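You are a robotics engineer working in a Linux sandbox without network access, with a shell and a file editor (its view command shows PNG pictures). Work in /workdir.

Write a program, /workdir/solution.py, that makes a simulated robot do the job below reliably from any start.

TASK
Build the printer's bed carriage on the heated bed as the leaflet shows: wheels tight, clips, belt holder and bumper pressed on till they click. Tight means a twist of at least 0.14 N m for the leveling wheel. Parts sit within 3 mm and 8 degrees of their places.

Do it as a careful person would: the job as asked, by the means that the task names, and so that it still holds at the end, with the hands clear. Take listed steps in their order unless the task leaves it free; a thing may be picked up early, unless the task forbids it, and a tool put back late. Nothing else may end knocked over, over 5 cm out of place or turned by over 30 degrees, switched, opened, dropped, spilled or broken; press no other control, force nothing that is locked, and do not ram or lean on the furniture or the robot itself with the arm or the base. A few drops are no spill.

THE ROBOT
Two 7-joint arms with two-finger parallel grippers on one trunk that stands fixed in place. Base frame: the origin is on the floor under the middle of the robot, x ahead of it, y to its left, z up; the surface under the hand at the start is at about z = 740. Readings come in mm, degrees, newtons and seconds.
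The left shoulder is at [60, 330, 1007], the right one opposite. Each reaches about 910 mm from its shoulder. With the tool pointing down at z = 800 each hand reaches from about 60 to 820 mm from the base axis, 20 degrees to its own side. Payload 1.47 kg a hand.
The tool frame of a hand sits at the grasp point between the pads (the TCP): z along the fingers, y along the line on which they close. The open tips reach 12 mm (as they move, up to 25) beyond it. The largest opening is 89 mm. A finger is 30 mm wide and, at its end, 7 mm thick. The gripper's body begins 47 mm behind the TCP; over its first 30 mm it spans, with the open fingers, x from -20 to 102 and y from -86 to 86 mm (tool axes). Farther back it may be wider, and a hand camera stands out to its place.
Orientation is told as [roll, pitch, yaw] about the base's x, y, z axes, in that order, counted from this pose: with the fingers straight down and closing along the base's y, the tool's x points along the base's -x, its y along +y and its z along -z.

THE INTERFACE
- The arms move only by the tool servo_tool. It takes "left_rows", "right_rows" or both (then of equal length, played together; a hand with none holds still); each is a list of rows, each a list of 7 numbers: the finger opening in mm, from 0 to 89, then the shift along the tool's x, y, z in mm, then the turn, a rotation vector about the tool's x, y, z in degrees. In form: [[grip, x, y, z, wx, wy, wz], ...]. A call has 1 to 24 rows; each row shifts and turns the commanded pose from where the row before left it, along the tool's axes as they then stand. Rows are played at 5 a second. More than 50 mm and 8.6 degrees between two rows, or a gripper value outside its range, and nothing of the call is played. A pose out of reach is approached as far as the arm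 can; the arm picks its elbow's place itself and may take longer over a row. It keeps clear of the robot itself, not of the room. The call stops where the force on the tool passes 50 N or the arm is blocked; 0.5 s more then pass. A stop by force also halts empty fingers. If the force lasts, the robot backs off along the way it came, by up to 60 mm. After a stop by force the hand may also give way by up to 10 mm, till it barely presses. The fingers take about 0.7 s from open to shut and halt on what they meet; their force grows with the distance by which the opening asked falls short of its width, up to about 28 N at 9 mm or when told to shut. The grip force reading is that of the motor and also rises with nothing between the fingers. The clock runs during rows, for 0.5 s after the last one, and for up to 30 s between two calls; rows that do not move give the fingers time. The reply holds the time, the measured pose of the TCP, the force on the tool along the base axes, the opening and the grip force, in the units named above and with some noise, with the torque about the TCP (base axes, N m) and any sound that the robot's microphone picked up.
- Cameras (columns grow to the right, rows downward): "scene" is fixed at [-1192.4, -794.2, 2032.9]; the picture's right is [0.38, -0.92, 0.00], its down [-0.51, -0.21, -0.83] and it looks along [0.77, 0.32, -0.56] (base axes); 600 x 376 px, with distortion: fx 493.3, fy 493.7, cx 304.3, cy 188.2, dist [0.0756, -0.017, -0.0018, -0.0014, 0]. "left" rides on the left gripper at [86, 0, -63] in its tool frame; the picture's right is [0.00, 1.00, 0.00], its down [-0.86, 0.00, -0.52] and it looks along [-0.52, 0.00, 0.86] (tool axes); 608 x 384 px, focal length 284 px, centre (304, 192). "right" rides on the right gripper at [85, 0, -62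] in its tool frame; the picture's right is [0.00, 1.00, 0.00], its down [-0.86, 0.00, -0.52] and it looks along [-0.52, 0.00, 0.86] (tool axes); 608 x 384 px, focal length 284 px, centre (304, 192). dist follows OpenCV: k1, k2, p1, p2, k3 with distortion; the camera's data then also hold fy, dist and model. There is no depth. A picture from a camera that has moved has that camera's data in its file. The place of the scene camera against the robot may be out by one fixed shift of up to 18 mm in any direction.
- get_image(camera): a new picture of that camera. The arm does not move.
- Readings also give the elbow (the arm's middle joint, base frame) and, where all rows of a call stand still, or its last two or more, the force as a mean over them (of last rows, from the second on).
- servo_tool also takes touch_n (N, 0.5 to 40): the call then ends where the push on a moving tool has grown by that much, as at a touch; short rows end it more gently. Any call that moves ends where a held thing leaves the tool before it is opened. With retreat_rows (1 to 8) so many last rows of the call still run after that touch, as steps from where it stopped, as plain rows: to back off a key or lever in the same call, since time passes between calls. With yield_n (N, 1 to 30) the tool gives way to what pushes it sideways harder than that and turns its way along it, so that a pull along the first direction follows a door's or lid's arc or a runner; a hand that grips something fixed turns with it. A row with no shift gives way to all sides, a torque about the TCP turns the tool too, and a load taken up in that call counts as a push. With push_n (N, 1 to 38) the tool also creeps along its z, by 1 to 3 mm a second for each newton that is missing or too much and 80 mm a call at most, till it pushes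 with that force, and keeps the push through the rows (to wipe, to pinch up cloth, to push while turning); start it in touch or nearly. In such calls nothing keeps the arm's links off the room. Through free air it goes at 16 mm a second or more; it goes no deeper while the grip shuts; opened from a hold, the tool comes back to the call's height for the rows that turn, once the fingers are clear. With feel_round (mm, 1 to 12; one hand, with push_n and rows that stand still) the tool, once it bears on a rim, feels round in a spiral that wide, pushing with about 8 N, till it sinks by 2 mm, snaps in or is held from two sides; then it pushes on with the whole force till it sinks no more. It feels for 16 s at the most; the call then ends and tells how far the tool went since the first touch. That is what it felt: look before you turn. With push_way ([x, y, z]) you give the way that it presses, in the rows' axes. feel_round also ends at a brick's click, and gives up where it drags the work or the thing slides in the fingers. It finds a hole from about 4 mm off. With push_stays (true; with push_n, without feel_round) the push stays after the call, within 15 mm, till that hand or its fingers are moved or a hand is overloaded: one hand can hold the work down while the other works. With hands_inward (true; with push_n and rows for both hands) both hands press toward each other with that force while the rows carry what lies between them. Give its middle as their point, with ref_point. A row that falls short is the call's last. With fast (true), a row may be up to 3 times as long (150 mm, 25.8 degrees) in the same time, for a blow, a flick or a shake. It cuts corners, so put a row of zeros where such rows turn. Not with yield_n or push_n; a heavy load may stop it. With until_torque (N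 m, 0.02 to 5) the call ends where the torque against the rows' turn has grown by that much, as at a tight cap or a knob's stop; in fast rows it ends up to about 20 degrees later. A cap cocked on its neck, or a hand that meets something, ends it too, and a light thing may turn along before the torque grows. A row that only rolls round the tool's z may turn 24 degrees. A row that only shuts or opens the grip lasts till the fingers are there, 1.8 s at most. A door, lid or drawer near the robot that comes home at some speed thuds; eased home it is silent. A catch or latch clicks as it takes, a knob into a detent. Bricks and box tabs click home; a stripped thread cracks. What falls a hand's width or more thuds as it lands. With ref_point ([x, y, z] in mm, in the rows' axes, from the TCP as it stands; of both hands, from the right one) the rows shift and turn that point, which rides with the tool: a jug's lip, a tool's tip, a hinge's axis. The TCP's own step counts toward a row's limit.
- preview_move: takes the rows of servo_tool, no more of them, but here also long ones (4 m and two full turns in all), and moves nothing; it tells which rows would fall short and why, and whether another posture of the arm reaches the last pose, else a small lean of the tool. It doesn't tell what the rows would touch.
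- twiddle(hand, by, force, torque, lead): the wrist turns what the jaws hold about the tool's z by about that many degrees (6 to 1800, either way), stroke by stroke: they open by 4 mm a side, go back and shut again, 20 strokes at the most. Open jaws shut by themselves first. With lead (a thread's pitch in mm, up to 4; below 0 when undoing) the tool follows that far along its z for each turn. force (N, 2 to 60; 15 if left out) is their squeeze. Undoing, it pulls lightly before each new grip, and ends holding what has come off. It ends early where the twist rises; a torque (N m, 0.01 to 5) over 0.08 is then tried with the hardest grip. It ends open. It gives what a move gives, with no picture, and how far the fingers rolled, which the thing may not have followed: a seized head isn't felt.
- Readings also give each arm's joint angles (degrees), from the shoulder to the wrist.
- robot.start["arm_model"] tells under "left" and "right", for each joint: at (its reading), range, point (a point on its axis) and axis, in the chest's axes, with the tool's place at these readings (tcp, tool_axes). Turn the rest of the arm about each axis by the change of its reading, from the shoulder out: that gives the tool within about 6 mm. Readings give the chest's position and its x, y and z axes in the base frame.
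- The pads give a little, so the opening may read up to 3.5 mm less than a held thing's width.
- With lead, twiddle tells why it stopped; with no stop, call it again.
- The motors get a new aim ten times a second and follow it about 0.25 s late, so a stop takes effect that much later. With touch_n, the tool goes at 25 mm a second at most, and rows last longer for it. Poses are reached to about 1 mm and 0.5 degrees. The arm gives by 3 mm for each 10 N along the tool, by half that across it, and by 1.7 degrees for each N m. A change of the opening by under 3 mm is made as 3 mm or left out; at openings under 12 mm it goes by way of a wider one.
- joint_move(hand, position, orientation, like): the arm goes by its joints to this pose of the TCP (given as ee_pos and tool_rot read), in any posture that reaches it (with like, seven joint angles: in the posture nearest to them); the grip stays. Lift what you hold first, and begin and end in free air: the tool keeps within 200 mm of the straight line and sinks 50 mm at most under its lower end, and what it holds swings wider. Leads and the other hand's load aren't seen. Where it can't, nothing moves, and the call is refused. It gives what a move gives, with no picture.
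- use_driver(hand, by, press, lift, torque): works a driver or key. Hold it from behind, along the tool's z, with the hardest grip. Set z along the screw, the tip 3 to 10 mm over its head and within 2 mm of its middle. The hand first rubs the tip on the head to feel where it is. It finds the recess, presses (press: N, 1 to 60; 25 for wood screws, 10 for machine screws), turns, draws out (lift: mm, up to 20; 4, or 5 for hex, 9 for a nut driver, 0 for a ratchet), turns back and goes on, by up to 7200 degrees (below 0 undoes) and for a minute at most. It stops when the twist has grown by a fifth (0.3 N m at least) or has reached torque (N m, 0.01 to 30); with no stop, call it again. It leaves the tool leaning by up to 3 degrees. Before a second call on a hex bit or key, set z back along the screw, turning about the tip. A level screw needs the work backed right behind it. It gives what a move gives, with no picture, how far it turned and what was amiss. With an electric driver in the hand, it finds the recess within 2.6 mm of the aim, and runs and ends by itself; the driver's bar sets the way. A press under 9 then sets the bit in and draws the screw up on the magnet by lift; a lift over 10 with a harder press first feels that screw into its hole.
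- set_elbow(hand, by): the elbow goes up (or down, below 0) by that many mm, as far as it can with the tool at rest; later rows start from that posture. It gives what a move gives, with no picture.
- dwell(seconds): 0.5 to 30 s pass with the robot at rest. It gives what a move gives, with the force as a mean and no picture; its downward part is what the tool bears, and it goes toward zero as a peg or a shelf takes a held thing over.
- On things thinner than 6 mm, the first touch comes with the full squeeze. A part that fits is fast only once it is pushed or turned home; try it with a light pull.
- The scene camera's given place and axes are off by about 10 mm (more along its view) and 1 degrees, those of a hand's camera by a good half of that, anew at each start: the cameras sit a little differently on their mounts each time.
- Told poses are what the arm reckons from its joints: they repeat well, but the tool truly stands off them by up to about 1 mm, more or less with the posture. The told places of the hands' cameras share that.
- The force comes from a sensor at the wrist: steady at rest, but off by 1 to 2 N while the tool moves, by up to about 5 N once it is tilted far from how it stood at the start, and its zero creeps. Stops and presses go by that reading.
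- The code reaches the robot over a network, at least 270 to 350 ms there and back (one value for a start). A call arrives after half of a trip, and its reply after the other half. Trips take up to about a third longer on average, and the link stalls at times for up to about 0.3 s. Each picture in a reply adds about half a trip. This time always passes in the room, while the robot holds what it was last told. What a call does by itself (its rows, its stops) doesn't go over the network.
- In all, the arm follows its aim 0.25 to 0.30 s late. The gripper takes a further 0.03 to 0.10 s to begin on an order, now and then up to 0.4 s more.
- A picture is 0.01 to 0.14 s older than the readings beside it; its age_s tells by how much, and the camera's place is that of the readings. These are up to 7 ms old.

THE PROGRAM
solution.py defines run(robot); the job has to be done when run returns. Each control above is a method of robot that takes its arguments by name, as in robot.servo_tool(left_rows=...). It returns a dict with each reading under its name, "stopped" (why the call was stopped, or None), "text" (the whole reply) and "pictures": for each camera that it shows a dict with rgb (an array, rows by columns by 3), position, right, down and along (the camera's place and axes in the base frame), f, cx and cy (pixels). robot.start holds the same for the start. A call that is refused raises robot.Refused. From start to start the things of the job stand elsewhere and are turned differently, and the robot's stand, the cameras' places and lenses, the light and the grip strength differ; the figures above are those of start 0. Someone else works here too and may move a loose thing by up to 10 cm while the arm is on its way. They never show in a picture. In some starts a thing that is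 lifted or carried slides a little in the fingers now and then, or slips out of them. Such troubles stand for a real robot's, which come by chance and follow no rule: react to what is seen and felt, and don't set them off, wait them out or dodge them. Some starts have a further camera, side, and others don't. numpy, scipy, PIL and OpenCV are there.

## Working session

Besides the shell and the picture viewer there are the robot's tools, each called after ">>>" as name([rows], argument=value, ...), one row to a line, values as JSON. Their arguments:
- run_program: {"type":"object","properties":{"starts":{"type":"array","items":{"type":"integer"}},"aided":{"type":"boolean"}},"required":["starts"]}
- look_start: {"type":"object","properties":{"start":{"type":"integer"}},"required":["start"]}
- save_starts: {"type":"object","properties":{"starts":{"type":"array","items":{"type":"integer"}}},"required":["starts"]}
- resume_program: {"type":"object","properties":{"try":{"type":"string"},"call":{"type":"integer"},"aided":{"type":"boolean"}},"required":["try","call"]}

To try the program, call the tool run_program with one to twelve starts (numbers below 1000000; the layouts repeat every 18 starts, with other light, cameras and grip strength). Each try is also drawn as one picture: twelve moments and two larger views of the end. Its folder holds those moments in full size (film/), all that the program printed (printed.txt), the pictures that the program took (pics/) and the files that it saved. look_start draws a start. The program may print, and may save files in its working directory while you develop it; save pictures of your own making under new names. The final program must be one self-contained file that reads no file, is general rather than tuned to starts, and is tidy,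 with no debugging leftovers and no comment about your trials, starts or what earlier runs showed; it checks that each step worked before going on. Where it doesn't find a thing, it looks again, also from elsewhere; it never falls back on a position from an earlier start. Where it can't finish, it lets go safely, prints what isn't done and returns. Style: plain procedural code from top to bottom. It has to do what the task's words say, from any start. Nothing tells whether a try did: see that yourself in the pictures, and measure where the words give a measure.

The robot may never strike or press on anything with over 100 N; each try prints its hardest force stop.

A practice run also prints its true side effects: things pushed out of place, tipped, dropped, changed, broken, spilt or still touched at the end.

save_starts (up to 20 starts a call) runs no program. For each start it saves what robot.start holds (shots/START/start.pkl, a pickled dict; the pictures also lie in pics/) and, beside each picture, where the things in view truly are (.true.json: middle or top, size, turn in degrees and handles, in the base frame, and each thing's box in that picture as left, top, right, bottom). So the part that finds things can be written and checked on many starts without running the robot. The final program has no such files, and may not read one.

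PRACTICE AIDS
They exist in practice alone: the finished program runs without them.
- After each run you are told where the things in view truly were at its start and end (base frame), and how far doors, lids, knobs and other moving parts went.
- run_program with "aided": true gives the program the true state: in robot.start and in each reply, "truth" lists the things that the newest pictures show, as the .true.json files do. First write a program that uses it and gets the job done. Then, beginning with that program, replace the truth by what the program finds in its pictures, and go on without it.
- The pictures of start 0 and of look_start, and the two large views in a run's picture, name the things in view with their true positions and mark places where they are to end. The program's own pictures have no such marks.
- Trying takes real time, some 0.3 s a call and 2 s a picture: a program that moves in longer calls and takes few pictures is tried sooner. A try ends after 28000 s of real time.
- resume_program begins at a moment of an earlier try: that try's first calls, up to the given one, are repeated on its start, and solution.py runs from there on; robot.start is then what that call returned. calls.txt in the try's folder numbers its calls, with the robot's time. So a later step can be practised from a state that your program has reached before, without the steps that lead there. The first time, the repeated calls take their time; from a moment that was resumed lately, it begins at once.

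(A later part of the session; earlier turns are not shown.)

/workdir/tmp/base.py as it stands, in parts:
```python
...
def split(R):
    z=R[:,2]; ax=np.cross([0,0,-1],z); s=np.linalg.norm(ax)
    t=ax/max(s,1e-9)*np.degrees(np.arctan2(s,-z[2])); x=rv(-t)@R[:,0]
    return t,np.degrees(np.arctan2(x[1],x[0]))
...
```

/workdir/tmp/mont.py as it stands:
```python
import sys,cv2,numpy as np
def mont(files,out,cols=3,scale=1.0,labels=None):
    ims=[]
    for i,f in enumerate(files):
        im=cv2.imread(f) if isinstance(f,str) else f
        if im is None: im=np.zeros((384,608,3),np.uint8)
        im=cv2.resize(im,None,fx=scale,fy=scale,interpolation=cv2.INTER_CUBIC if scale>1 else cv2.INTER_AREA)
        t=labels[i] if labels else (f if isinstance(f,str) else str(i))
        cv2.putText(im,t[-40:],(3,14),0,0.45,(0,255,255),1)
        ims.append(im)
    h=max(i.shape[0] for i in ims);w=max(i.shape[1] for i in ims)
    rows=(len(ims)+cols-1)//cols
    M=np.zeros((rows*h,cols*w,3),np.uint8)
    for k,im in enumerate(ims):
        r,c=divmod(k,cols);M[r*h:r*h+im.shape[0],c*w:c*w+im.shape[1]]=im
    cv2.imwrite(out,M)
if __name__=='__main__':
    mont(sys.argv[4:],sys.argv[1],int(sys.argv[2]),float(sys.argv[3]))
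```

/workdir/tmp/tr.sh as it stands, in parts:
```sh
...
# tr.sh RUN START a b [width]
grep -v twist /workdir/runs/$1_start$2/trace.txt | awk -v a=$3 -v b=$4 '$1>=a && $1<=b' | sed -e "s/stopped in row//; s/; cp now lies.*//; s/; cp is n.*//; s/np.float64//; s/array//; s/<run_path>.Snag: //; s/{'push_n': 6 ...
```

View /workdir/tmp/a.png

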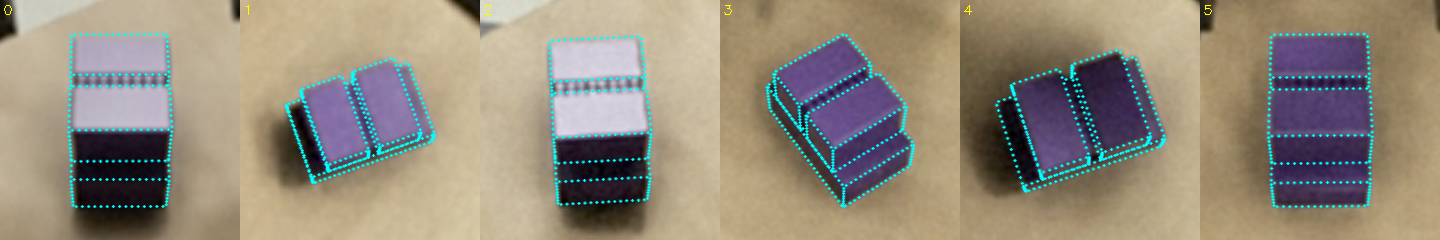

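>>> run_program(starts=[136,137,138,139,140,141,142,143,144,145,146,147])

```text
start 136: the program ran to its end; ended at 1590 s after 742 calls; force stops 0; side effects: none; picture: runs/043_start136/film.png
truly, at the start (base frame, mm): terminal cover middle [458.0, 425.0, 748.0], turned -125.0 degrees; short spacer middle [310.0, -32.0, 747.0], turned 176.0 degrees; tall spacer middle [425.0, -427.0, 749.0], turned -100.0 degrees; tall spacer middle [518.0, -390.0, 749.0], turned -111.0 degrees; tall spacer middle [326.0, -219.0, 749.0], turned -178.0 degrees; carriage plate middle [524.0, 183.0, 770.0], turned -95.0 degrees; linear bearing middle [471.0, -308.0, 747.0], turned -12.0 degrees; linear bearing middle [587.0, -340.0, 747.0], turned 151.0 degrees; linear bearing middle [599.0, -227.0, 747.0], turned -98.0 degrees; leveling wheel middle [347.0, -462.0, 747.0], turned 0.0 degrees; leveling wheel middle [516.0, -259.0, 747.0], turned 88.0 degrees; leveling wheel middle [675.0, -483.0, 747.0], turned -12.0 degrees; leveling wheel middle [617.0, -280.0, 747.0], turned 150.0 degrees; bearing clip middle [315.0, -75.0, 748.0], turned -94.0 degrees; bearing clip middle [349.0, -307.0, 748.0], turned -84.0 degrees; bearing clip middle [579.0, -435.0, 748.0], turned 7.0 degrees
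truly, at the end (base frame, mm): terminal cover middle [584.0, 17.0, 757.0], turned -91.0 degrees; short spacer middle [578.0, 35.0, 759.0], turned -154.0 degrees; tall spacer middle [408.0, 34.0, 758.0], turned -34.0 degrees; tall spacer middle [408.0, -135.0, 758.0], turned -177.0 degrees; carriage plate middle [493.0, -52.0, 773.0], turned -90.0 degrees; linear bearing middle [494.0, -93.0, 780.0], turned 90.0 degrees; linear bearing middle [459.0, -9.0, 781.0], turned -90.0 degrees; linear bearing middle [528.0, -9.0, 780.0], turned -90.0 degrees; leveling wheel middle [408.0, -136.0, 778.0], turned 59.0 degrees; leveling wheel middle [578.0, 34.0, 778.0], turned 107.0 degrees; leveling wheel middle [408.0, 34.0, 778.0], turned 92.0 degrees; leveling wheel middle [578.0, -136.0, 778.0], turned -165.0 degrees; bearing clip middle [493.0, -94.0, 782.0], turned 90.0 degrees; bearing clip middle [459.0, -10.0, 782.0], turned 90.0 degrees; bearing clip middle [527.0, -10.0, 782.0], turned 90.0 degrees; belt holder middle [493.0, -52.0, 782.0], turned -90.0 degrees
the right hand was stopped on its way: trying again

start 137: the program ran to its end; ended at 1730 s after 783 calls; force stops 0; side effects: none; picture: runs/043_start137/film.png
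truly, at the start (base frame, mm): terminal cover middle [414.0, 259.0, 748.0], turned -120.0 degrees; short spacer middle [409.0, -267.0, 747.0], turned 139.0 degrees; tall spacer middle [801.0, -167.0, 749.0], turned -163.0 degrees; tall spacer middle [566.0, -126.0, 749.0], turned -123.0 degrees; tall spacer middle [389.0, -99.0, 749.0], turned 5.0 degrees; carriage plate middle [663.0, 317.0, 770.0], turned -60.0 degrees; linear bearing middle [577.0, -173.0, 747.0], turned 99.0 degrees; linear bearing middle [432.0, -316.0, 747.0], turned 172.0 degrees; linear bearing middle [668.0, -290.0, 747.0], turned 40.0 degrees; leveling wheel middle [430.0, -411.0, 747.0], turned -146.0 degrees; leveling wheel middle [685.0, -173.0, 747.0], turned -70.0 degrees; leveling wheel middle [772.0, -445.0, 747.0], turned 37.0 degrees; leveling wheel middle [699.0, -386.0, 747.0], turned -75.0 degrees; bearing clip middle [415.0, 135.0, 748.0], turned 169.0 degrees; bearing clip middle [447.0, -188.0, 748.0], turned 44.0 degrees; bearing clip middle [606.0, -288.0, 748.0], turned -62.0 degrees
truly, at the end (base frame, mm): terminal cover middle [683.0, 117.0, 757.0], turned -90.0 degrees; tall spacer middle [508.0, 135.0, 758.0], turned -113.0 degrees; carriage plate middle [592.0, 49.0, 773.0], turned -90.0 degrees; linear bearing middle [627.0, 90.0, 781.0], turned 90.0 degrees; linear bearing middle [559.0, 90.0, 780.0], turned -90.0 degrees; linear bearing middle [593.0, 6.0, 781.0], turned 90.0 degrees; leveling wheel middle [507.0, -36.0, 778.0], turned -100.0 degrees; leveling wheel middle [677.0, 134.0, 778.0], turned -54.0 degrees; leveling wheel middle [507.0, 134.0, 778.0], turned 96.0 degrees; leveling wheel middle [677.0, -36.0, 778.0], turned -46.0 degrees; bearing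 clip middle [592.0, 7.0, 782.0], turned 90.0 degrees; bearing clip middle [558.0, 91.0, 782.0], turned 90.0 degrees; bearing clip middle [626.0, 91.0, 782.0], turned -90.0 degrees; belt holder middle [592.0, 49.0, 782.0], turned -90.0 degrees; end bumper middle [507.0, 49.0, 780.0], turned 47.0 degrees
the cover is not where it was: trying again
the left hand was stopped on its way: trying again

start 138: the program ran to its end; ended at 1655 s after 767 calls; force stops 0; side effects: none; picture: runs/043_start138/film.png
truly, at the start (base frame, mm): terminal cover middle [322.0, 248.0, 748.0], turned 74.0 degrees; short spacer middle [639.0, -319.0, 747.0], turned -10.0 degrees; tall spacer middle [359.0, -111.0, 749.0], turned -44.0 degrees; tall spacer middle [466.0, -142.0, 749.0], turned 30.0 degrees; carriage plate middle [507.0, 347.0, 770.0], turned -98.0 degrees; linear bearing middle [625.0, -216.0, 747.0], turned 11.0 degrees; linear bearing middle [503.0, -122.0, 747.0], turned -158.0 degrees; linear bearing middle [474.0, -281.0, 747.0], turned 36.0 degrees; leveling wheel middle [696.0, -298.0, 747.0], turned -121.0 degrees; leveling wheel middle [533.0, -417.0, 747.0], turned -82.0 degrees; leveling wheel middle [646.0, -111.0, 747.0], turned 36.0 degrees; leveling wheel middle [553.0, -213.0, 747.0], turned -117.0 degrees; bearing clip middle [300.0, -141.0, 748.0], turned -132.0 degrees; bearing clip middle [454.0, -358.0, 748.0], turned -105.0 degrees; bearing clip middle [612.0, -170.0, 748.0], turned 101.0 degrees; belt holder middle [326.0, 100.0, 750.0], turned 54.0 degrees
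truly, at the end (base frame, mm): terminal cover middle [584.0, 117.0, 757.0], turned -90.0 degrees; tall spacer middle [408.0, -36.0, 758.0], turned -46.0 degrees; tall spacer middle [578.0, -35.0, 758.0], turned 44.0 degrees; tall spacer middle [408.0, 134.0, 758.0], turned -95.0 degrees; carriage plate middle [493.0, 49.0, 773.0], turned -90.0 degrees; leveling wheel middle [408.0, 134.0, 778.0], turned -118.0 degrees; leveling wheel middle [408.0, -36.0, 778.0], turned -20.0 degrees; leveling wheel middle [578.0, 134.0, 778.0], turned 64.0 degrees; leveling wheel middle [578.0, -36.0, 778.0], turned -104.0 degrees; bearing clip middle [493.0, 7.0, 782.0], turned -90.0 degrees; bearing clip middle [459.0, 91.0, 782.0], turned 90.0 degrees; belt holder middle [493.0, 49.0, 782.0], turned 90.0 degrees; end bumper middle [408.0, 49.0, 780.0], turned 68.0 degrees; carriage rest middle [507.0, 347.0, 752.0], turned -98.0 degrees
the cover is not where it was: trying again
the left hand was stopped on its way: trying again

start 139: the program ran to its end; ended at 1805 s after 844 calls; force stops 0; side effects: none; picture: runs/043_start139/film.png
truly, at the start (base frame, mm): terminal cover middle [359.0, 342.0, 748.0], turned 89.0 degrees; short spacer middle [456.0, -413.0, 747.0], turned -122.0 degrees; tall spacer middle [545.0, -404.0, 749.0], turned 49.0 degrees; tall spacer middle [362.0, -413.0, 749.0], turned -85.0 degrees; tall spacer middle [758.0, -427.0, 749.0], turned 7.0 degrees; carriage plate middle [526.0, 259.0, 770.0], turned -104.0 degrees; linear bearing middle [314.0, -116.0, 747.0], turned 91.0 degrees; linear bearing middle [294.0, -27.0, 747.0], turned 114.0 degrees; linear bearing middle [596.0, -295.0, 747.0], turned -66.0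 degrees; leveling wheel middle [652.0, -44.0, 747.0], turned -114.0 degrees; leveling wheel middle [644.0, -158.0, 747.0], turned 142.0 degrees; leveling wheel middle [479.0, -524.0, 747.0], turned 168.0 degrees; leveling wheel middle [534.0, -271.0, 747.0], turned 63.0 degrees; bearing clip middle [501.0, -209.0, 748.0], turned -148.0 degrees; bearing clip middle [306.0, -213.0, 748.0], turned -115.0 degrees; bearing clip middle [511.0, -357.0, 748.0], turned 122.0 degrees
truly, at the end (base frame, mm): terminal cover middle [584.0, 16.0, 757.0], turned -90.0 degrees; short spacer middle [578.0, 34.0, 759.0], turned -133.0 degrees; tall spacer middle [578.0, -136.0, 758.0], turned 79.0 degrees; tall spacer middle [408.0, -136.0, 758.0], turned -41.0 degrees; tall spacer middle [408.0, 34.0, 758.0], turned 64.0 degrees; carriage plate middle [493.0, -51.0, 773.0], turned -90.0 degrees; linear bearing middle [528.0, -9.0, 781.0], turned 90.0 degrees; linear bearing middle [494.0, -92.0, 781.0], turned 90.0 degrees; linear bearing middle [460.0, -10.0, 781.0], turned 90.0 degrees; leveling wheel middle [578.0, 34.0, 778.0], turned -112.0 degrees; leveling wheel middle [408.0, -136.0, 778.0], turned 174.0 degrees; leveling wheel middle [408.0, 34.0, 778.0], turned -122.0 degrees; leveling wheel middle [578.0, -136.0, 778.0], turned 81.0 degrees; bearing clip middle [459.0, -9.0, 782.0], turned 90.0 degrees; bearing clip middle [493.0, -93.0, 782.0], turned -90.0 degrees; bearing clip middle [527.0, -9.0, 782.0], turned 90.0 degrees
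the right hand was stopped on its way: trying again
the right hand was stopped on its way: trying again
the right hand does not hold the part: trying again
the right hand does not hold the part: trying again

start 140: the program ran to its end; ended at 1885 s after 817 calls; force stops 0; side effects: none; picture: runs/043_start140/film.png
truly, at the start (base frame, mm): terminal cover middle [660.0, 391.0, 748.0], turned -3.0 degrees; short spacer middle [682.0, -433.0, 747.0], turned -37.0 degrees; tall spacer middle [717.0, -157.0, 749.0], turned -125.0 degrees; tall spacer middle [621.0, -322.0, 749.0], turned -72.0 degrees; tall spacer middle [510.0, -350.0, 749.0], turned 90.0 degrees; carriage plate middle [648.0, 233.0, 770.0], turned -87.0 degrees; linear bearing middle [622.0, -433.0, 747.0], turned 92.0 degrees; linear bearing middle [675.0, -491.0, 747.0], turned -22.0 degrees; linear bearing middle [674.0, -309.0, 747.0], turned 151.0 degrees; leveling wheel middle [798.0, 40.0, 747.0], turned -126.0 degrees; leveling wheel middle [538.0, -469.0, 747.0], turned -117.0 degrees; leveling wheel middle [819.0, -261.0, 747.0], turned 170.0 degrees; leveling wheel middle [859.0, -409.0, 747.0], turned -98.0 degrees; bearing clip middle [478.0, -222.0, 748.0], turned -171.0 degrees; bearing clip middle [720.0, -259.0, 748.0], turned 115.0 degrees; bearing clip middle [472.0, -120.0, 748.0], turned -139.0 degrees
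truly, at the end (base frame, mm): terminal cover middle [733.0, 67.0, 757.0], turned -90.0 degrees; short spacer middle [727.0, 85.0, 759.0], turned 54.0 degrees; tall spacer middle [727.0, -86.0, 758.0], turned -128.0 degrees; tall spacer middle [557.0, -85.0, 758.0], turned -37.0 degrees; tall spacer middle [556.0, 84.0, 758.0], turned 136.0 degrees; carriage plate middle [641.0, -2.0, 773.0], turned -90.0 degrees; linear bearing middle [608.0, 41.0, 781.0], turned -90.0 degrees; linear bearing middle [642.0, -43.0, 781.0], turned 90.0 degrees; linear bearing middle [675.0, 40.0, 781.0], turned -90.0 degrees; leveling wheel middle [727.0, 84.0, 778.0], turned -119.0 degrees; leveling wheel middle [727.0, -86.0, 778.0], turned -87.0 degrees; leveling wheel middle [557.0, -86.0, 778.0], turned -175.0 degrees; leveling wheel middle [557.0, 84.0, 778.0], turned -54.0 degrees; bearing clip middle [641.0, -44.0, 782.0], turned 90.0 degrees; bearing clip middle [607.0, 40.0, 782.0], turned 90.0 degrees; bearing clip middle [675.0, 40.0, 782.0], turned -90.0 degrees
the right hand was stopped on its way: trying again

start 141: the program ran to its end; ended at 1675 s after 781 calls; force stops 0; side effects: none; picture: runs/043_start141/film.png
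truly, at the start (base frame, mm): terminal cover middle [422.0, 98.0, 748.0], turned 82.0 degrees; short spacer middle [586.0, -273.0, 747.0], turned -55.0 degrees; tall spacer middle [727.0, -248.0, 749.0], turned -167.0 degrees; tall spacer middle [751.0, -112.0, 749.0], turned 146.0 degrees; tall spacer middle [651.0, -164.0, 749.0], turned -3.0 degrees; carriage plate middle [645.0, 226.0, 770.0], turned -91.0 degrees; linear bearing middle [477.0, -379.0, 747.0], turned 79.0 degrees; linear bearing middle [730.0, -159.0, 747.0], turned -93.0 degrees; linear bearing middle [411.0, -382.0, 747.0], turned -125.0 degrees; leveling wheel middle [752.0, -338.0, 747.0], turned -118.0 degrees; leveling wheel middle [635.0, -488.0, 747.0], turned -129.0 degrees; leveling wheel middle [672.0, -276.0, 747.0], turned 14.0 degrees; leveling wheel middle [418.0, -441.0, 747.0], turned 120.0 degrees; bearing clip middle [587.0, -318.0, 748.0], turned -135.0 degrees; bearing clip middle [597.0, -159.0, 748.0], turned 80.0 degrees; bearing clip middle [426.0, -154.0, 748.0], turned 179.0 degrees
truly, at the end (base frame, mm): terminal cover middle [683.0, 67.0, 757.0], turned -90.0 degrees; short spacer middle [677.0, 85.0, 759.0], turned -26.0 degrees; tall spacer middle [508.0, -84.0, 758.0], turned 177.0 degrees; tall spacer middle [508.0, 85.0, 758.0], turned 145.0 degrees; tall spacer middle [678.0, -85.0, 758.0], turned -4.0 degrees; carriage plate middle [593.0, 1.0, 773.0], turned -90.0 degrees; linear bearing middle [627.0, 42.0, 780.0], turned 90.0 degrees; linear bearing middle [559.0, 43.0, 781.0], turned -90.0 degrees; linear bearing middle [593.0, -42.0, 780.0], turned -90.0 degrees; leveling wheel middle [507.0, 85.0, 778.0], turned -49.0 degrees; leveling wheel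 middle [677.0, -85.0, 778.0], turned -97.0 degrees; leveling wheel middle [677.0, 85.0, 778.0], turned 45.0 degrees; leveling wheel middle [507.0, -85.0, 778.0], turned 166.0 degrees; bearing clip middle [593.0, -41.0, 782.0], turned -90.0 degrees; bearing clip middle [627.0, 43.0, 782.0], turned 90.0 degrees; bearing clip middle [559.0, 43.0, 782.0], turned 90.0 degrees

start 142: the program ran to its end; ended at 1780 s after 821 calls; force stops 1, the hardest at 50 N; side effects: none; picture: runs/043_start142/film.png
truly, at the start (base frame, mm): terminal cover middle [320.0, 186.0, 748.0], turned 164.0 degrees; short spacer middle [353.0, -55.0, 747.0], turned -119.0 degrees; tall spacer middle [387.0, -347.0, 749.0], turned -166.0 degrees; tall spacer middle [541.0, -267.0, 749.0], turned 147.0 degrees; tall spacer middle [772.0, -195.0, 749.0], turned -88.0 degrees; carriage plate middle [548.0, 322.0, 770.0], turned -99.0 degrees; linear bearing middle [566.0, -222.0, 747.0], turned 148.0 degrees; linear bearing middle [617.0, -139.0, 747.0], turned 5.0 degrees; linear bearing middle [679.0, -146.0, 747.0], turned 57.0 degrees; leveling wheel middle [602.0, -472.0, 747.0], turned -33.0 degrees; leveling wheel middle [348.0, -210.0, 747.0], turned -21.0 degrees; leveling wheel middle [508.0, -138.0, 747.0], turned 54.0 degrees; leveling wheel middle [561.0, -365.0, 747.0], turned 32.0 degrees; bearing clip middle [294.0, 27.0, 748.0], turned -12.0 degrees; bearing clip middle [334.0, -153.0, 748.0], turned 81.0 degrees; bearing clip middle [493.0, -298.0, 748.0], turned -100.0 degrees
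truly, at the end (base frame, mm): terminal cover middle [583.0, 116.0, 757.0], turned -90.0 degrees; short spacer middle [577.0, 134.0, 759.0], turned -178.0 degrees; tall spacer middle [407.0, -35.0, 758.0], turned -141.0 degrees; tall spacer middle [577.0, -36.0, 758.0], turned 176.0 degrees; tall spacer middle [407.0, 135.0, 758.0], turned -44.0 degrees; carriage plate middle [491.0, 48.0, 773.0], turned -90.0 degrees; linear bearing middle [491.0, 7.0, 781.0], turned -91.0 degrees; linear bearing middle [526.0, 89.0, 781.0], turned -90.0 degrees; linear bearing middle [458.0, 91.0, 781.0], turned 90.0 degrees; leveling wheel middle [407.0, 134.0, 778.0], turned 20.0 degrees; leveling wheel middle [407.0, -36.0, 778.0], turned 28.0 degrees; leveling wheel middle [577.0, 134.0, 778.0], turned 85.0 degrees; leveling wheel middle [577.0, -36.0, 778.0], turned 69.0 degrees; bearing clip middle [457.0, 90.0, 782.0], turned -90.0 degrees; bearing clip middle [525.0, 90.0, 782.0], turned 90.0 degrees; bearing clip middle [491.0, 6.0, 782.0], turned -90.0 degrees
the right hand was stopped on its way: trying again
the right hand was stopped on its way: trying again
the right hand was stopped on its way: trying again
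a finger met something: trying again

start 143: the program ran to its end; ended at 1858 s after 850 calls; force stops 0; side effects: none; picture: runs/043_start143/film.png
truly, at the start (base frame, mm): terminal cover middle [405.0, -105.0, 748.0], turned -150.0 degrees; short spacer middle [689.0, -244.0, 747.0], turned -56.0 degrees; tall spacer middle [575.0, -245.0, 749.0], turned -88.0 degrees; tall spacer middle [393.0, -245.0, 749.0], turned 91.0 degrees; tall spacer middle [738.0, -457.0, 749.0], turned -98.0 degrees; carriage plate middle [621.0, 233.0, 770.0], turned -96.0 degrees; linear bearing middle [432.0, -396.0, 747.0], turned -33.0 degrees; linear bearing middle [694.0, -304.0, 747.0], turned 96.0 degrees; linear bearing middle [737.0, -98.0, 747.0], turned 78.0 degrees; leveling wheel middle [768.0, -26.0, 747.0], turned -54.0 degrees; leveling wheel middle [775.0, -226.0, 747.0], turned -79.0 degrees; leveling wheel middle [516.0, -510.0, 747.0], turned 67.0 degrees; leveling wheel middle [668.0, -453.0, 747.0], turned -91.0 degrees; bearing clip middle [411.0, 98.0, 748.0], turned 167.0 degrees; bearing clip middle [434.0, -298.0, 748.0], turned -14.0 degrees; bearing clip middle [422.0, -188.0, 748.0], turned -158.0 degrees
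truly, at the end (base frame, mm): terminal cover middle [682.0, 16.0, 757.0], turned -90.0 degrees; short spacer middle [676.0, 34.0, 759.0], turned 3.0 degrees; tall spacer middle [507.0, -136.0, 758.0], turned 84.0 degrees; tall spacer middle [507.0, 35.0, 758.0], turned -38.0 degrees; carriage plate middle [591.0, -51.0, 773.0], turned -90.0 degrees; linear bearing middle [591.0, -93.0, 781.0], turned -90.0 degrees; linear bearing middle [625.0, -9.0, 780.0], turned -90.0 degrees; linear bearing middle [557.0, -10.0, 781.0], turned 90.0 degrees; leveling wheel middle [507.0, 34.0, 778.0], turned -43.0 degrees; leveling wheel middle [677.0, 34.0, 778.0], turned -11.0 degrees; leveling wheel middle [507.0, -136.0, 778.0], turned 145.0 degrees; leveling wheel middle [677.0, -136.0, 778.0], turned -61.0 degrees; bearing clip middle [591.0, -93.0, 782.0], turned 90.0 degrees; bearing clip middle [625.0, -9.0, 782.0], turned 90.0 degrees; bearing clip middle [557.0, -9.0, 782.0], turned -90.0 degrees; belt holder middle [591.0, -51.0, 782.0], turned 90.0 degrees
the right hand was stopped on its way: trying again
the tall spacer does not go in: trying again
the bearing does not go in: trying again

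start 144: the program ran to its end; ended at 1573 s after 748 calls; force stops 0; side effects: none; picture: runs/043_start144/film.png
truly, at the start (base frame, mm): terminal cover middle [263.0, -34.0, 748.0], turned -152.0 degrees; short spacer middle [501.0, -194.0, 747.0], turned -107.0 degrees; tall spacer middle [426.0, -281.0, 749.0], turned -71.0 degrees; tall spacer middle [644.0, -306.0, 749.0], turned 82.0 degrees; tall spacer middle [308.0, -242.0, 749.0], turned -38.0 degrees; carriage plate middle [411.0, 240.0, 770.0], turned -92.0 degrees; linear bearing middle [285.0, -374.0, 747.0], turned 37.0 degrees; linear bearing middle [275.0, -181.0, 747.0], turned -79.0 degrees; linear bearing middle [584.0, -239.0, 747.0], turned -136.0 degrees; leveling wheel middle [539.0, -311.0, 747.0], turned 106.0 degrees; leveling wheel middle [392.0, -393.0, 747.0], turned 126.0 degrees; leveling wheel middle [527.0, -381.0, 747.0], turned 21.0 degrees; leveling wheel middle [404.0, -501.0, 747.0], turned -169.0 degrees; bearing clip middle [270.0, 158.0, 748.0], turned -13.0 degrees; bearing clip middle [279.0, -109.0, 748.0], turned 129.0 degrees; bearing clip middle [519.0, -257.0, 748.0], turned -179.0 degrees
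truly, at the end (base frame, mm): terminal cover middle [534.0, 66.0, 757.0], turned -90.0 degrees; short spacer middle [528.0, 85.0, 759.0], turned -24.0 degrees; tall spacer middle [358.0, 85.0, 758.0], turned 140.0 degrees; tall spacer middle [358.0, -85.0, 758.0], turned -11.0 degrees; carriage plate middle [443.0, 0.0, 773.0], turned -90.0 degrees; linear bearing middle [410.0, 41.0, 780.0], turned 90.0 degrees; linear bearing middle [444.0, -41.0, 780.0], turned -90.0 degrees; linear bearing middle [478.0, 41.0, 781.0], turned -90.0 degrees; leveling wheel middle [528.0, 85.0, 778.0], turned -179.0 degrees; leveling wheel middle [357.0, -85.0, 778.0], turned -175.0 degrees; leveling wheel middle [527.0, -85.0, 778.0], turned 48.0 degrees; leveling wheel middle [358.0, 85.0, 778.0], turned -73.0 degrees; bearing clip middle [443.0, -42.0, 782.0], turned -90.0 degrees; bearing clip middle [409.0, 42.0, 782.0], turned 90.0 degrees; bearing clip middle [477.0, 42.0, 782.0], turned 90.0 degrees; belt holder middle [443.0, 0.0, 782.0], turned -90.0 degrees

start 145: the program ran to its end; ended at 1735 s after 806 calls; force stops 0; side effects: none; picture: runs/043_start145/film.png
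truly, at the start (base frame, mm): terminal cover middle [344.0, -149.0, 748.0], turned -96.0 degrees; short spacer middle [485.0, -263.0, 747.0], turned -151.0 degrees; tall spacer middle [673.0, -202.0, 749.0], turned -178.0 degrees; tall spacer middle [467.0, -302.0, 749.0], turned -14.0 degrees; tall spacer middle [540.0, -277.0, 749.0], turned -144.0 degrees; carriage plate middle [567.0, 227.0, 770.0], turned -92.0 degrees; linear bearing middle [357.0, -328.0, 747.0], turned 46.0 degrees; linear bearing middle [713.0, -360.0, 747.0], turned -109.0 degrees; linear bearing middle [554.0, -328.0, 747.0], turned -23.0 degrees; leveling wheel middle [578.0, -560.0, 747.0], turned -148.0 degrees; leveling wheel middle [437.0, -442.0, 747.0], turned -40.0 degrees; leveling wheel middle [599.0, -454.0, 747.0], turned 27.0 degrees; leveling wheel middle [327.0, -459.0, 747.0], turned 11.0 degrees; bearing clip middle [332.0, -212.0, 748.0], turned -75.0 degrees; bearing clip middle [602.0, -240.0, 748.0], turned -150.0 degrees; bearing clip middle [338.0, -281.0, 748.0], turned -151.0 degrees
truly, at the end (base frame, mm): terminal cover middle [584.0, 17.0, 757.0], turned -89.0 degrees; short spacer middle [577.0, 36.0, 759.0], turned -59.0 degrees; tall spacer middle [578.0, -135.0, 758.0], turned 152.0 degrees; tall spacer middle [407.0, -136.0, 758.0], turned 18.0 degrees; tall spacer middle [408.0, 35.0, 758.0], turned -101.0 degrees; carriage plate middle [493.0, -50.0, 773.0], turned -90.0 degrees; linear bearing middle [492.0, -92.0, 781.0], turned 90.0 degrees; linear bearing middle [459.0, -8.0, 781.0], turned -90.0 degrees; linear bearing middle [527.0, -7.0, 781.0], turned 90.0 degrees; leveling wheel middle [407.0, 35.0, 778.0], turned -65.0 degrees; leveling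 wheel middle [577.0, -135.0, 778.0], turned -10.0 degrees; leveling wheel middle [577.0, 35.0, 778.0], turned 73.0 degrees; leveling wheel middle [407.0, -135.0, 778.0], turned 76.0 degrees; bearing clip middle [459.0, -8.0, 782.0], turned -90.0 degrees; bearing clip middle [493.0, -92.0, 782.0], turned -90.0 degrees; bearing clip middle [527.0, -8.0, 782.0], turned 90.0 degrees
the right hand was stopped on its way: trying again

start 146: the program ran to its end; ended at 1769 s after 818 calls; force stops 0; side effects: none; picture: runs/043_start146/film.png
truly, at the start (base frame, mm): terminal cover middle [428.0, 174.0, 748.0], turned -157.0 degrees; short spacer middle [433.0, -181.0, 747.0], turned -42.0 degrees; tall spacer middle [727.0, -226.0, 749.0], turned 102.0 degrees; tall spacer middle [679.0, -238.0, 749.0], turned 18.0 degrees; tall spacer middle [800.0, -430.0, 749.0], turned -149.0 degrees; carriage plate middle [658.0, 246.0, 770.0], turned -107.0 degrees; linear bearing middle [768.0, -124.0, 747.0], turned 63.0 degrees; linear bearing middle [650.0, -360.0, 747.0], turned -67.0 degrees; linear bearing middle [581.0, -372.0, 747.0], turned -160.0 degrees; leveling wheel middle [385.0, -171.0, 747.0], turned -89.0 degrees; leveling wheel middle [642.0, -421.0, 747.0], turned 122.0 degrees; leveling wheel middle [789.0, -231.0, 747.0], turned 136.0 degrees; bearing clip middle [432.0, -451.0, 748.0], turned 117.0 degrees; bearing clip middle [431.0, -258.0, 748.0], turned -54.0 degrees; bearing clip middle [526.0, -523.0, 748.0], turned 12.0 degrees; belt holder middle [440.0, 270.0, 750.0], turned -156.0 degrees
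truly, at the end (base frame, mm): terminal cover middle [683.0, 16.0, 757.0], turned -90.0 degrees; short spacer middle [677.0, 34.0, 759.0], turned 15.0 degrees; tall spacer middle [677.0, -136.0, 758.0], turned 101.0 degrees; tall spacer middle [507.0, 34.0, 758.0], turned -73.0 degrees; carriage plate middle [591.0, -52.0, 773.0], turned -90.0 degrees; linear bearing middle [557.0, -11.0, 781.0], turned 90.0 degrees; linear bearing middle [591.0, -93.0, 781.0], turned 90.0 degrees; linear bearing middle [625.0, -11.0, 781.0], turned -90.0 degrees; leveling wheel middle [676.0, 34.0, 778.0], turned -57.0 degrees; leveling wheel middle [506.0, -136.0, 778.0], turned -164.0 degrees; leveling wheel middle [676.0, -136.0, 778.0], turned 157.0 degrees; leveling wheel middle [506.0, 34.0, 778.0], turned 166.0 degrees; bearing clip middle [625.0, -10.0, 782.0], turned -90.0 degrees; bearing clip middle [557.0, -10.0, 782.0], turned -90.0 degrees; bearing clip middle [591.0, -94.0, 782.0], turned 90.0 degrees; belt holder middle [591.0, -52.0, 782.0], turned 90.0 degrees
the right hand was stopped on its way: trying again
the clip does not go in: trying again
the right hand was stopped on its way: trying again

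start 147: the program ran to its end; ended at 1949 s after 909 calls; force stops 0; side effects: none; picture: runs/043_start147/film.png
truly, at the start (base frame, mm): terminal cover middle [533.0, 404.0, 748.0], turned -12.0 degrees; short spacer middle [762.0, -407.0, 747.0], turned 150.0 degrees; tall spacer middle [444.0, 52.0, 749.0], turned -143.0 degrees; tall spacer middle [808.0, -366.0, 749.0], turned 98.0 degrees; tall spacer middle [702.0, -89.0, 749.0], turned -14.0 degrees; carriage plate middle [696.0, 352.0, 770.0], turned -105.0 degrees; linear bearing middle [430.0, 177.0, 747.0], turned -49.0 degrees; linear bearing middle [773.0, -84.0, 747.0], turned 49.0 degrees; linear bearing middle [463.0, 120.0, 747.0], turned -86.0 degrees; leveling wheel middle [445.0, -236.0, 747.0], turned 53.0 degrees; leveling wheel middle [647.0, -106.0, 747.0], turned 110.0 degrees; leveling wheel middle [648.0, -184.0, 747.0], turned 39.0 degrees; leveling wheel middle [688.0, -259.0, 747.0], turned -53.0 degrees; bearing clip middle [476.0, -70.0, 748.0], turned -43.0 degrees; bearing clip middle [745.0, -134.0, 748.0], turned -57.0 degrees; bearing clip middle [543.0, -371.0, 748.0], turned 135.0 degrees
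truly, at the end (base frame, mm): terminal cover middle [734.0, 166.0, 757.0], turned -90.0 degrees; short spacer middle [727.0, 183.0, 759.0], turned 151.0 degrees; tall spacer middle [557.0, 14.0, 758.0], turned -146.0 degrees; tall spacer middle [558.0, 184.0, 758.0], turned 144.0 degrees; tall spacer middle [728.0, 14.0, 758.0], turned -16.0 degrees; carriage plate middle [643.0, 98.0, 773.0], turned -90.0 degrees; linear bearing middle [643.0, 55.0, 781.0], turned -90.0 degrees; linear bearing middle [609.0, 141.0, 780.0], turned 90.0 degrees; linear bearing middle [677.0, 139.0, 780.0], turned -90.0 degrees; leveling wheel middle [557.0, 14.0, 778.0], turned 75.0 degrees; leveling wheel middle [727.0, 184.0, 778.0], turned 123.0 degrees; leveling wheel middle [727.0, 14.0, 778.0], turned 53.0 degrees; leveling wheel middle [557.0, 184.0, 778.0], turned -7.0 degrees; bearing clip middle [677.0, 140.0, 782.0], turned 90.0 degrees; bearing clip middle [643.0, 56.0, 782.0], turned -90.0 degrees; bearing clip middle [609.0, 140.0, 782.0], turned 90.0 degrees
the left hand was stopped on its way: trying again
the left hand does not hold the part: trying again
the clip does not go in: trying again
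```

```bash
cd /workdir && md5sum solution.py && cat tmp/z8.py && ls && ls tries 2>/dev/null | tail -30
```

```text
ee8cdc314f91430a82a6cd54a5986648  solution.py
from dev import *
ims=[];lab=[]
for d in sorted(glob.glob('/workdir/runs/042_start*')):
    f=max(glob.glob(d+'/pics/*.png'),key=lambda f:int(f.split('/')[-1].split('_')[0]));ims.append(cv2.imread(f));lab.append(d[-3:])
mont(ims,'a.png',4,0.75,lab)
build.sh
old
pics
probe.sh
runs
shots
solution.py
src
start0
tmp
```

```bash
cd /workdir/tmp && sed s/042/043/ z8.py > z8b.py && python3 z8b.py; ls /workdir/runs | grep 043; d=$(ls -d /workdir/runs/043_start*142); ls $d; cat $d/printed.txt | head -80; grep -n -i "stop" $d/calls.txt | head -30
```

```text
043_start136
043_start137
043_start138
043_start139
043_start140
043_start141
043_start142
043_start143
043_start144
043_start145
043_start146
043_start147
calls.txt
film
film.png
pics
printed.txt
solution.py
the right hand was stopped on its way: trying again
the right hand was stopped on its way: trying again
the right hand was stopped on its way: trying again
a finger met something: trying again
```

View /workdir/tmp/a.png

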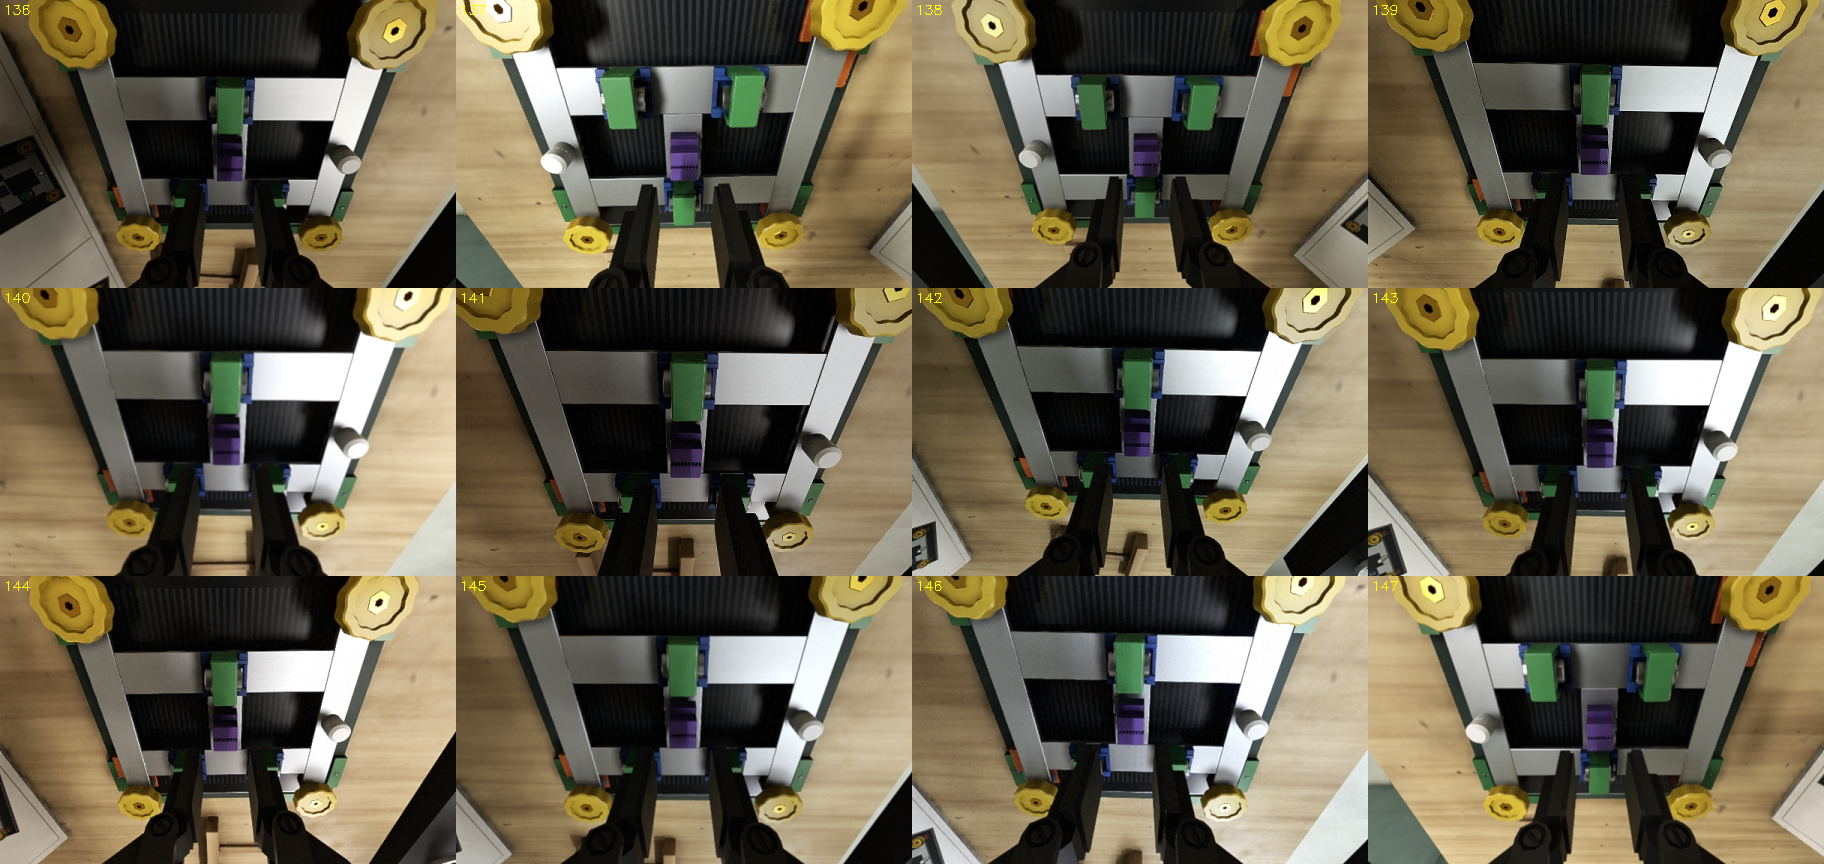

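```bash
cd /workdir/runs && for d in 042_start* 043_start*; do echo "== $d $(md5sum < $d/solution.py | cut -c1-8)"; cat $d/printed.txt; done; echo; cat 04[23]_start*/printed.txt | sed 's/left\|right/X/' | sort | uniq -c; echo tries with stop: $(grep -l "stopped on its way" 04[23]_start*/printed.txt | wc -l); head -5 043_start142/calls.txt | cut -c1-250; wc -l 043_start142/calls.txt; grep -n "a finger met" -B25 -A10 /workdir/solution.py | head -90
```

```text
== 042_start114 ee8cdc31
== 042_start125 ee8cdc31
the right hand was stopped on its way: trying again
the right hand was stopped on its way: trying again
the holder is not where it was: trying again
== 042_start126 ee8cdc31
== 042_start127 ee8cdc31
the right hand was stopped on its way: trying again
the clip does not go in: trying again
== 042_start128 ee8cdc31
the tall spacer is not where it was: trying again
== 042_start129 ee8cdc31
the holder does not go in: trying again
the left hand was stopped on its way: trying again
== 042_start130 ee8cdc31
the cover is not where it was: trying again
== 042_start131 ee8cdc31
== 042_start132 ee8cdc31
== 042_start133 ee8cdc31
== 042_start134 ee8cdc31
the right hand was stopped on its way: trying again
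the right hand was stopped on its way: trying again
the clip does not go in: trying again
== 042_start135 ee8cdc31
the left hand was stopped on its way: trying again
== 043_start136 ee8cdc31
the right hand was stopped on its way: trying again
== 043_start137 ee8cdc31
the cover is not where it was: trying again
the left hand was stopped on its way: trying again
== 043_start138 ee8cdc31
the cover is not where it was: trying again
the left hand was stopped on its way: trying again
== 043_start139 ee8cdc31
the right hand was stopped on its way: trying again
the right hand was stopped on its way: trying again
the right hand does not hold the part: trying again
the right hand does not hold the part: trying again
== 043_start140 ee8cdc31
the right hand was stopped on its way: trying again
== 043_start141 ee8cdc31
== 043_start142 ee8cdc31
the right hand was stopped on its way: trying again
the right hand was stopped on its way: trying again
the right hand was stopped on its way: trying again
a finger met something: trying again
== 043_start143 ee8cdc31
the right hand was stopped on its way: trying again
the tall spacer does not go in: trying again
the bearing does not go in: trying again
== 043_start144 ee8cdc31
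== 043_start145 ee8cdc31
the right hand was stopped on its way: trying again
== 043_start146 ee8cdc31
the right hand was stopped on its way: trying again
the clip does not go in: trying again
the right hand was stopped on its way: trying again
== 043_start147 ee8cdc31
the left hand was stopped on its way: trying again
the left hand does not hold the part: trying again
the clip does not go in: trying again

      1 a finger met something: trying again
      3 the X hand does not hold the part: trying again
     21 the X hand was stopped on its way: trying again
      1 the bearing does not go in: trying again
      4 the clip does not go in: trying again
      3 the cover is not where it was: trying again
      1 the holder does not go in: trying again
      1 the holder is not where it was: trying again
      1 the tall spacer does not go in: trying again
      1 the tall spacer is not where it was: trying again
tries with stop: 15
1 3.6 s servo_tool
2 8.9 s joint_move
3 12.3 s servo_tool
4 17.6 s joint_move
5 19.5 s servo_tool
821 043_start142/calls.txt
1343-HOVER = 45.0
1344-# How high above its place a part first meets its screw, pin or seat, and where it stops once it is in.
1345-ENTRIES = {"cover": (28, 0), "tall spacer": (28, 0), "short spacer": (25, 0), "plate": (10, 0), "wheel": (6, 3),
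1346-           "bearing": (3.5, 0), "clip": (5.5, 1), "bumper": (7.5, 1.7), "holder": (6, 1.7)}
1347-TIGHT = 0.25
1348-
1349-
1350-def force_on(hand):
1351-    return np.array(reading(hand, "wrist_force"))
1352-
1353-
1354-def hold_still(hand, rows=3, **options):
1355-    return play(hand, [cell["aim"][hand]] * rows, **options)
1356-
1357-
1358-def touch_down(hand, goal, stride=1.0, force=4.0):
1359-    """Go down to the goal or to a touch; returns the height that is left."""
1360-    move(hand, goal, stride=stride, touch_n=force)
1361-    return tool(hand)[2, 3] - goal[2, 3]
1362-
1363-
1364-def reach_down(hand, goal):
1365-    """Lower the open fingers round a part."""
1366-    settle(hand, raised(goal, 22), 0.6)
1367-    if touch_down(hand, goal, 2.5, 6) > 2.5:
1368:        raise Snag("a finger met something")
1369-    settle(hand, goal, 0.6)
1370-
1371-
1372-def ease(hand, unloaded):
1373-    """Give way until nothing pushes on the tool."""
1374-    for _ in range(8):
1375-        load = force_on(hand) - unloaded
1376-        if length(load) < 2.5:
1377-            break
1378-        move(hand, shifted(cell["aim"][hand], load * (0.15, 0.15, 0.3)))
--
1400-
1401-def check_width(hand, width):
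1402-    if not -6 < reading(hand, "width") - width < 3:
1403-        raise Snag(f"the {hand} hand does not hold the part")
1404-
1405-
1406-def pick(plan):
1407-    """Look at the part from close by and take hold of it."""
1408-    part, hand, grasp, width, opening = (plan[key] for key in ("part", "hand", "grasp", "width", "opening"))
1409-    part["place"] = plan["start"]
1410-    travel(hand, raised(part["place"] @ grasp, HOVER), opening)
1411-    picture = take_picture(hand)
1412-    place = measure(picture, part, (3, 0.1, 2 if part["kind"] == "plate" else 5))
1413-    if place is None:
1414-        lose(part)
1415-        raise Snag(f"the {part['kind']} is not where it was")
1416-    part.update(place=place, quality=2.0)
1417-    note_parts(picture)
1418-    part["quality"] = 0.0
1419-    goal = place @ grasp
1420-    if np.isinf(strain(hand, goal[None], (width + 3, max(opening - 3, width + 3)), clearance_maps(part))[0]):
1421-        raise Snag(f"no room for the fingers at the {part['kind']}")
1422-    try:
1423-        reach_down(hand, goal)
1424-        if not set_grip(hand, 0):
1425:            raise Snag("a finger met something")
1426-        check_width(hand, width)
1427-    except Snag:
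1428-        lose(part)
1429-        raise
1430-    middle = np.array(GRIPS[part["kind"]][0][0])
1431-    shift = carry(inverse(tool(hand)) @ place, middle) - carry(inverse(grasp), middle)
1432-    forget(part)
1433-    cell["held"] = dict(part, hand=hand, width=width, grasp=shifted(inverse(grasp), shift * (1, 0, 1)))
1434-
1435-
```

```bash
cd /workdir && cat tmp/z9.py; ls runs/043_start142/pics | grep png | tr '\n' ' '
```

```text
from dev import *
ims=[];lab=[]
for s in (125,127,129,134,135):
    F=sorted(glob.glob('/workdir/runs/042_start%d/pics/*.png'%s),key=lambda f:int(f.split('/')[-1].split('_')[0]))[3:]
    I=[cv2.imread(f) for f in F]
    wide=[np.median(im[330:370,240:260].max(2))>45 and np.median(im[330:370,350:370].max(2))>45 and np.median(im[350:380,85:115].max(2))<45 and np.median(im[350:380,495:525].max(2))<45 for im in I]
    first=wide.index(False,18) if False in wide[18:] else 0;last=-9
    for k in range(24,len(F)):
        if wide[k]:
            if k-last>3:
                for j in (k-1,k): ims.append(I[j]);lab.append('%d/%s'%(s,F[j].split('/')[-1][:5]))
            last=k
print(lab);mont(ims,'a.png',4,0.7,lab)
000_left.png 000_right.png 000_scene.png 000_side.png 011_left.png 018_right.png 023_right.png 029_right.png 032_right.png 037_right.png 040_right.png 042_right.png 045_right.png 047_right.png 054_left.png 057_left.png 059_left.png 065_left.png 067_left.png 070_left.png 072_left.png 074_left.png 081_right.png 090_left.png 097_left.png 108_left.png 116_right.png 123_right.png 134_right.png 136_right.png 151_right.png 153_right.png 158_right.png 160_right.png 163_right.png 182_right.png 187_right.png 189_right.png 191_right.png 199_right.png 207_right.png 209_right.png 219_right.png 229_right.png 232_right.png 244_right.png 255_right.png 263_left.png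 269_left.png 279_left.png 281_left.png 289_left.png 298_left.png 345_right.png 351_right.png 363_right.png 410_right.png 420_right.png 429_right.png 478_right.png 488_right.png 490_right.png 494_right.png 497_right.png 499_right.png 505_right.png 517_right.png 567_right.png 571_right.png 573_right.png 575_right.png 583_right.png 592_right.png 594_right.png 605_right.png 619_right.png 623_right.png 638_right.png 640_right.png 644_right.png 646_right.png 651_right.png 659_right.png 668_right.png 670_right.png 687_right.png 698_right.png 707_right.png 721_right.png 736_right.png 742_right.png 751_right.png 762_right.png 777_right.png 783_right.png 789_right.png 801_right.png 807_right.png 813_right.png 828_left.png 838_left.png 840_left.png 844_left.png 846_left.png 848_left.png 858_left.png 869_left.png 
```

```bash
cd /workdir/tmp && cat > z10.py <<'E'
from dev import *
F=sorted(glob.glob('/workdir/runs/043_start142/pics/*.png'),key=lambda f:int(f.split('/')[-1].split('_')[0]))
F=[f for f in F if 488<=int(f.split('/')[-1].split('_')[0])<=721]
mont([cv2.imread(f) for f in F],'a.png',6,0.52,[f.split('/')[-1][:5] for f in F])
E
python3 z10.py; tail -3 /workdir/runs/043_start142/calls.txt; awk '{print $4}' /workdir/runs/043_start142/calls.txt | sort | uniq -c
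```

```text
819 1774.2 s servo_tool
820 1776.9 s joint_move
821 1779.6 s servo_tool
    103 get_image
     35 joint_move
    683 servo_tool
```

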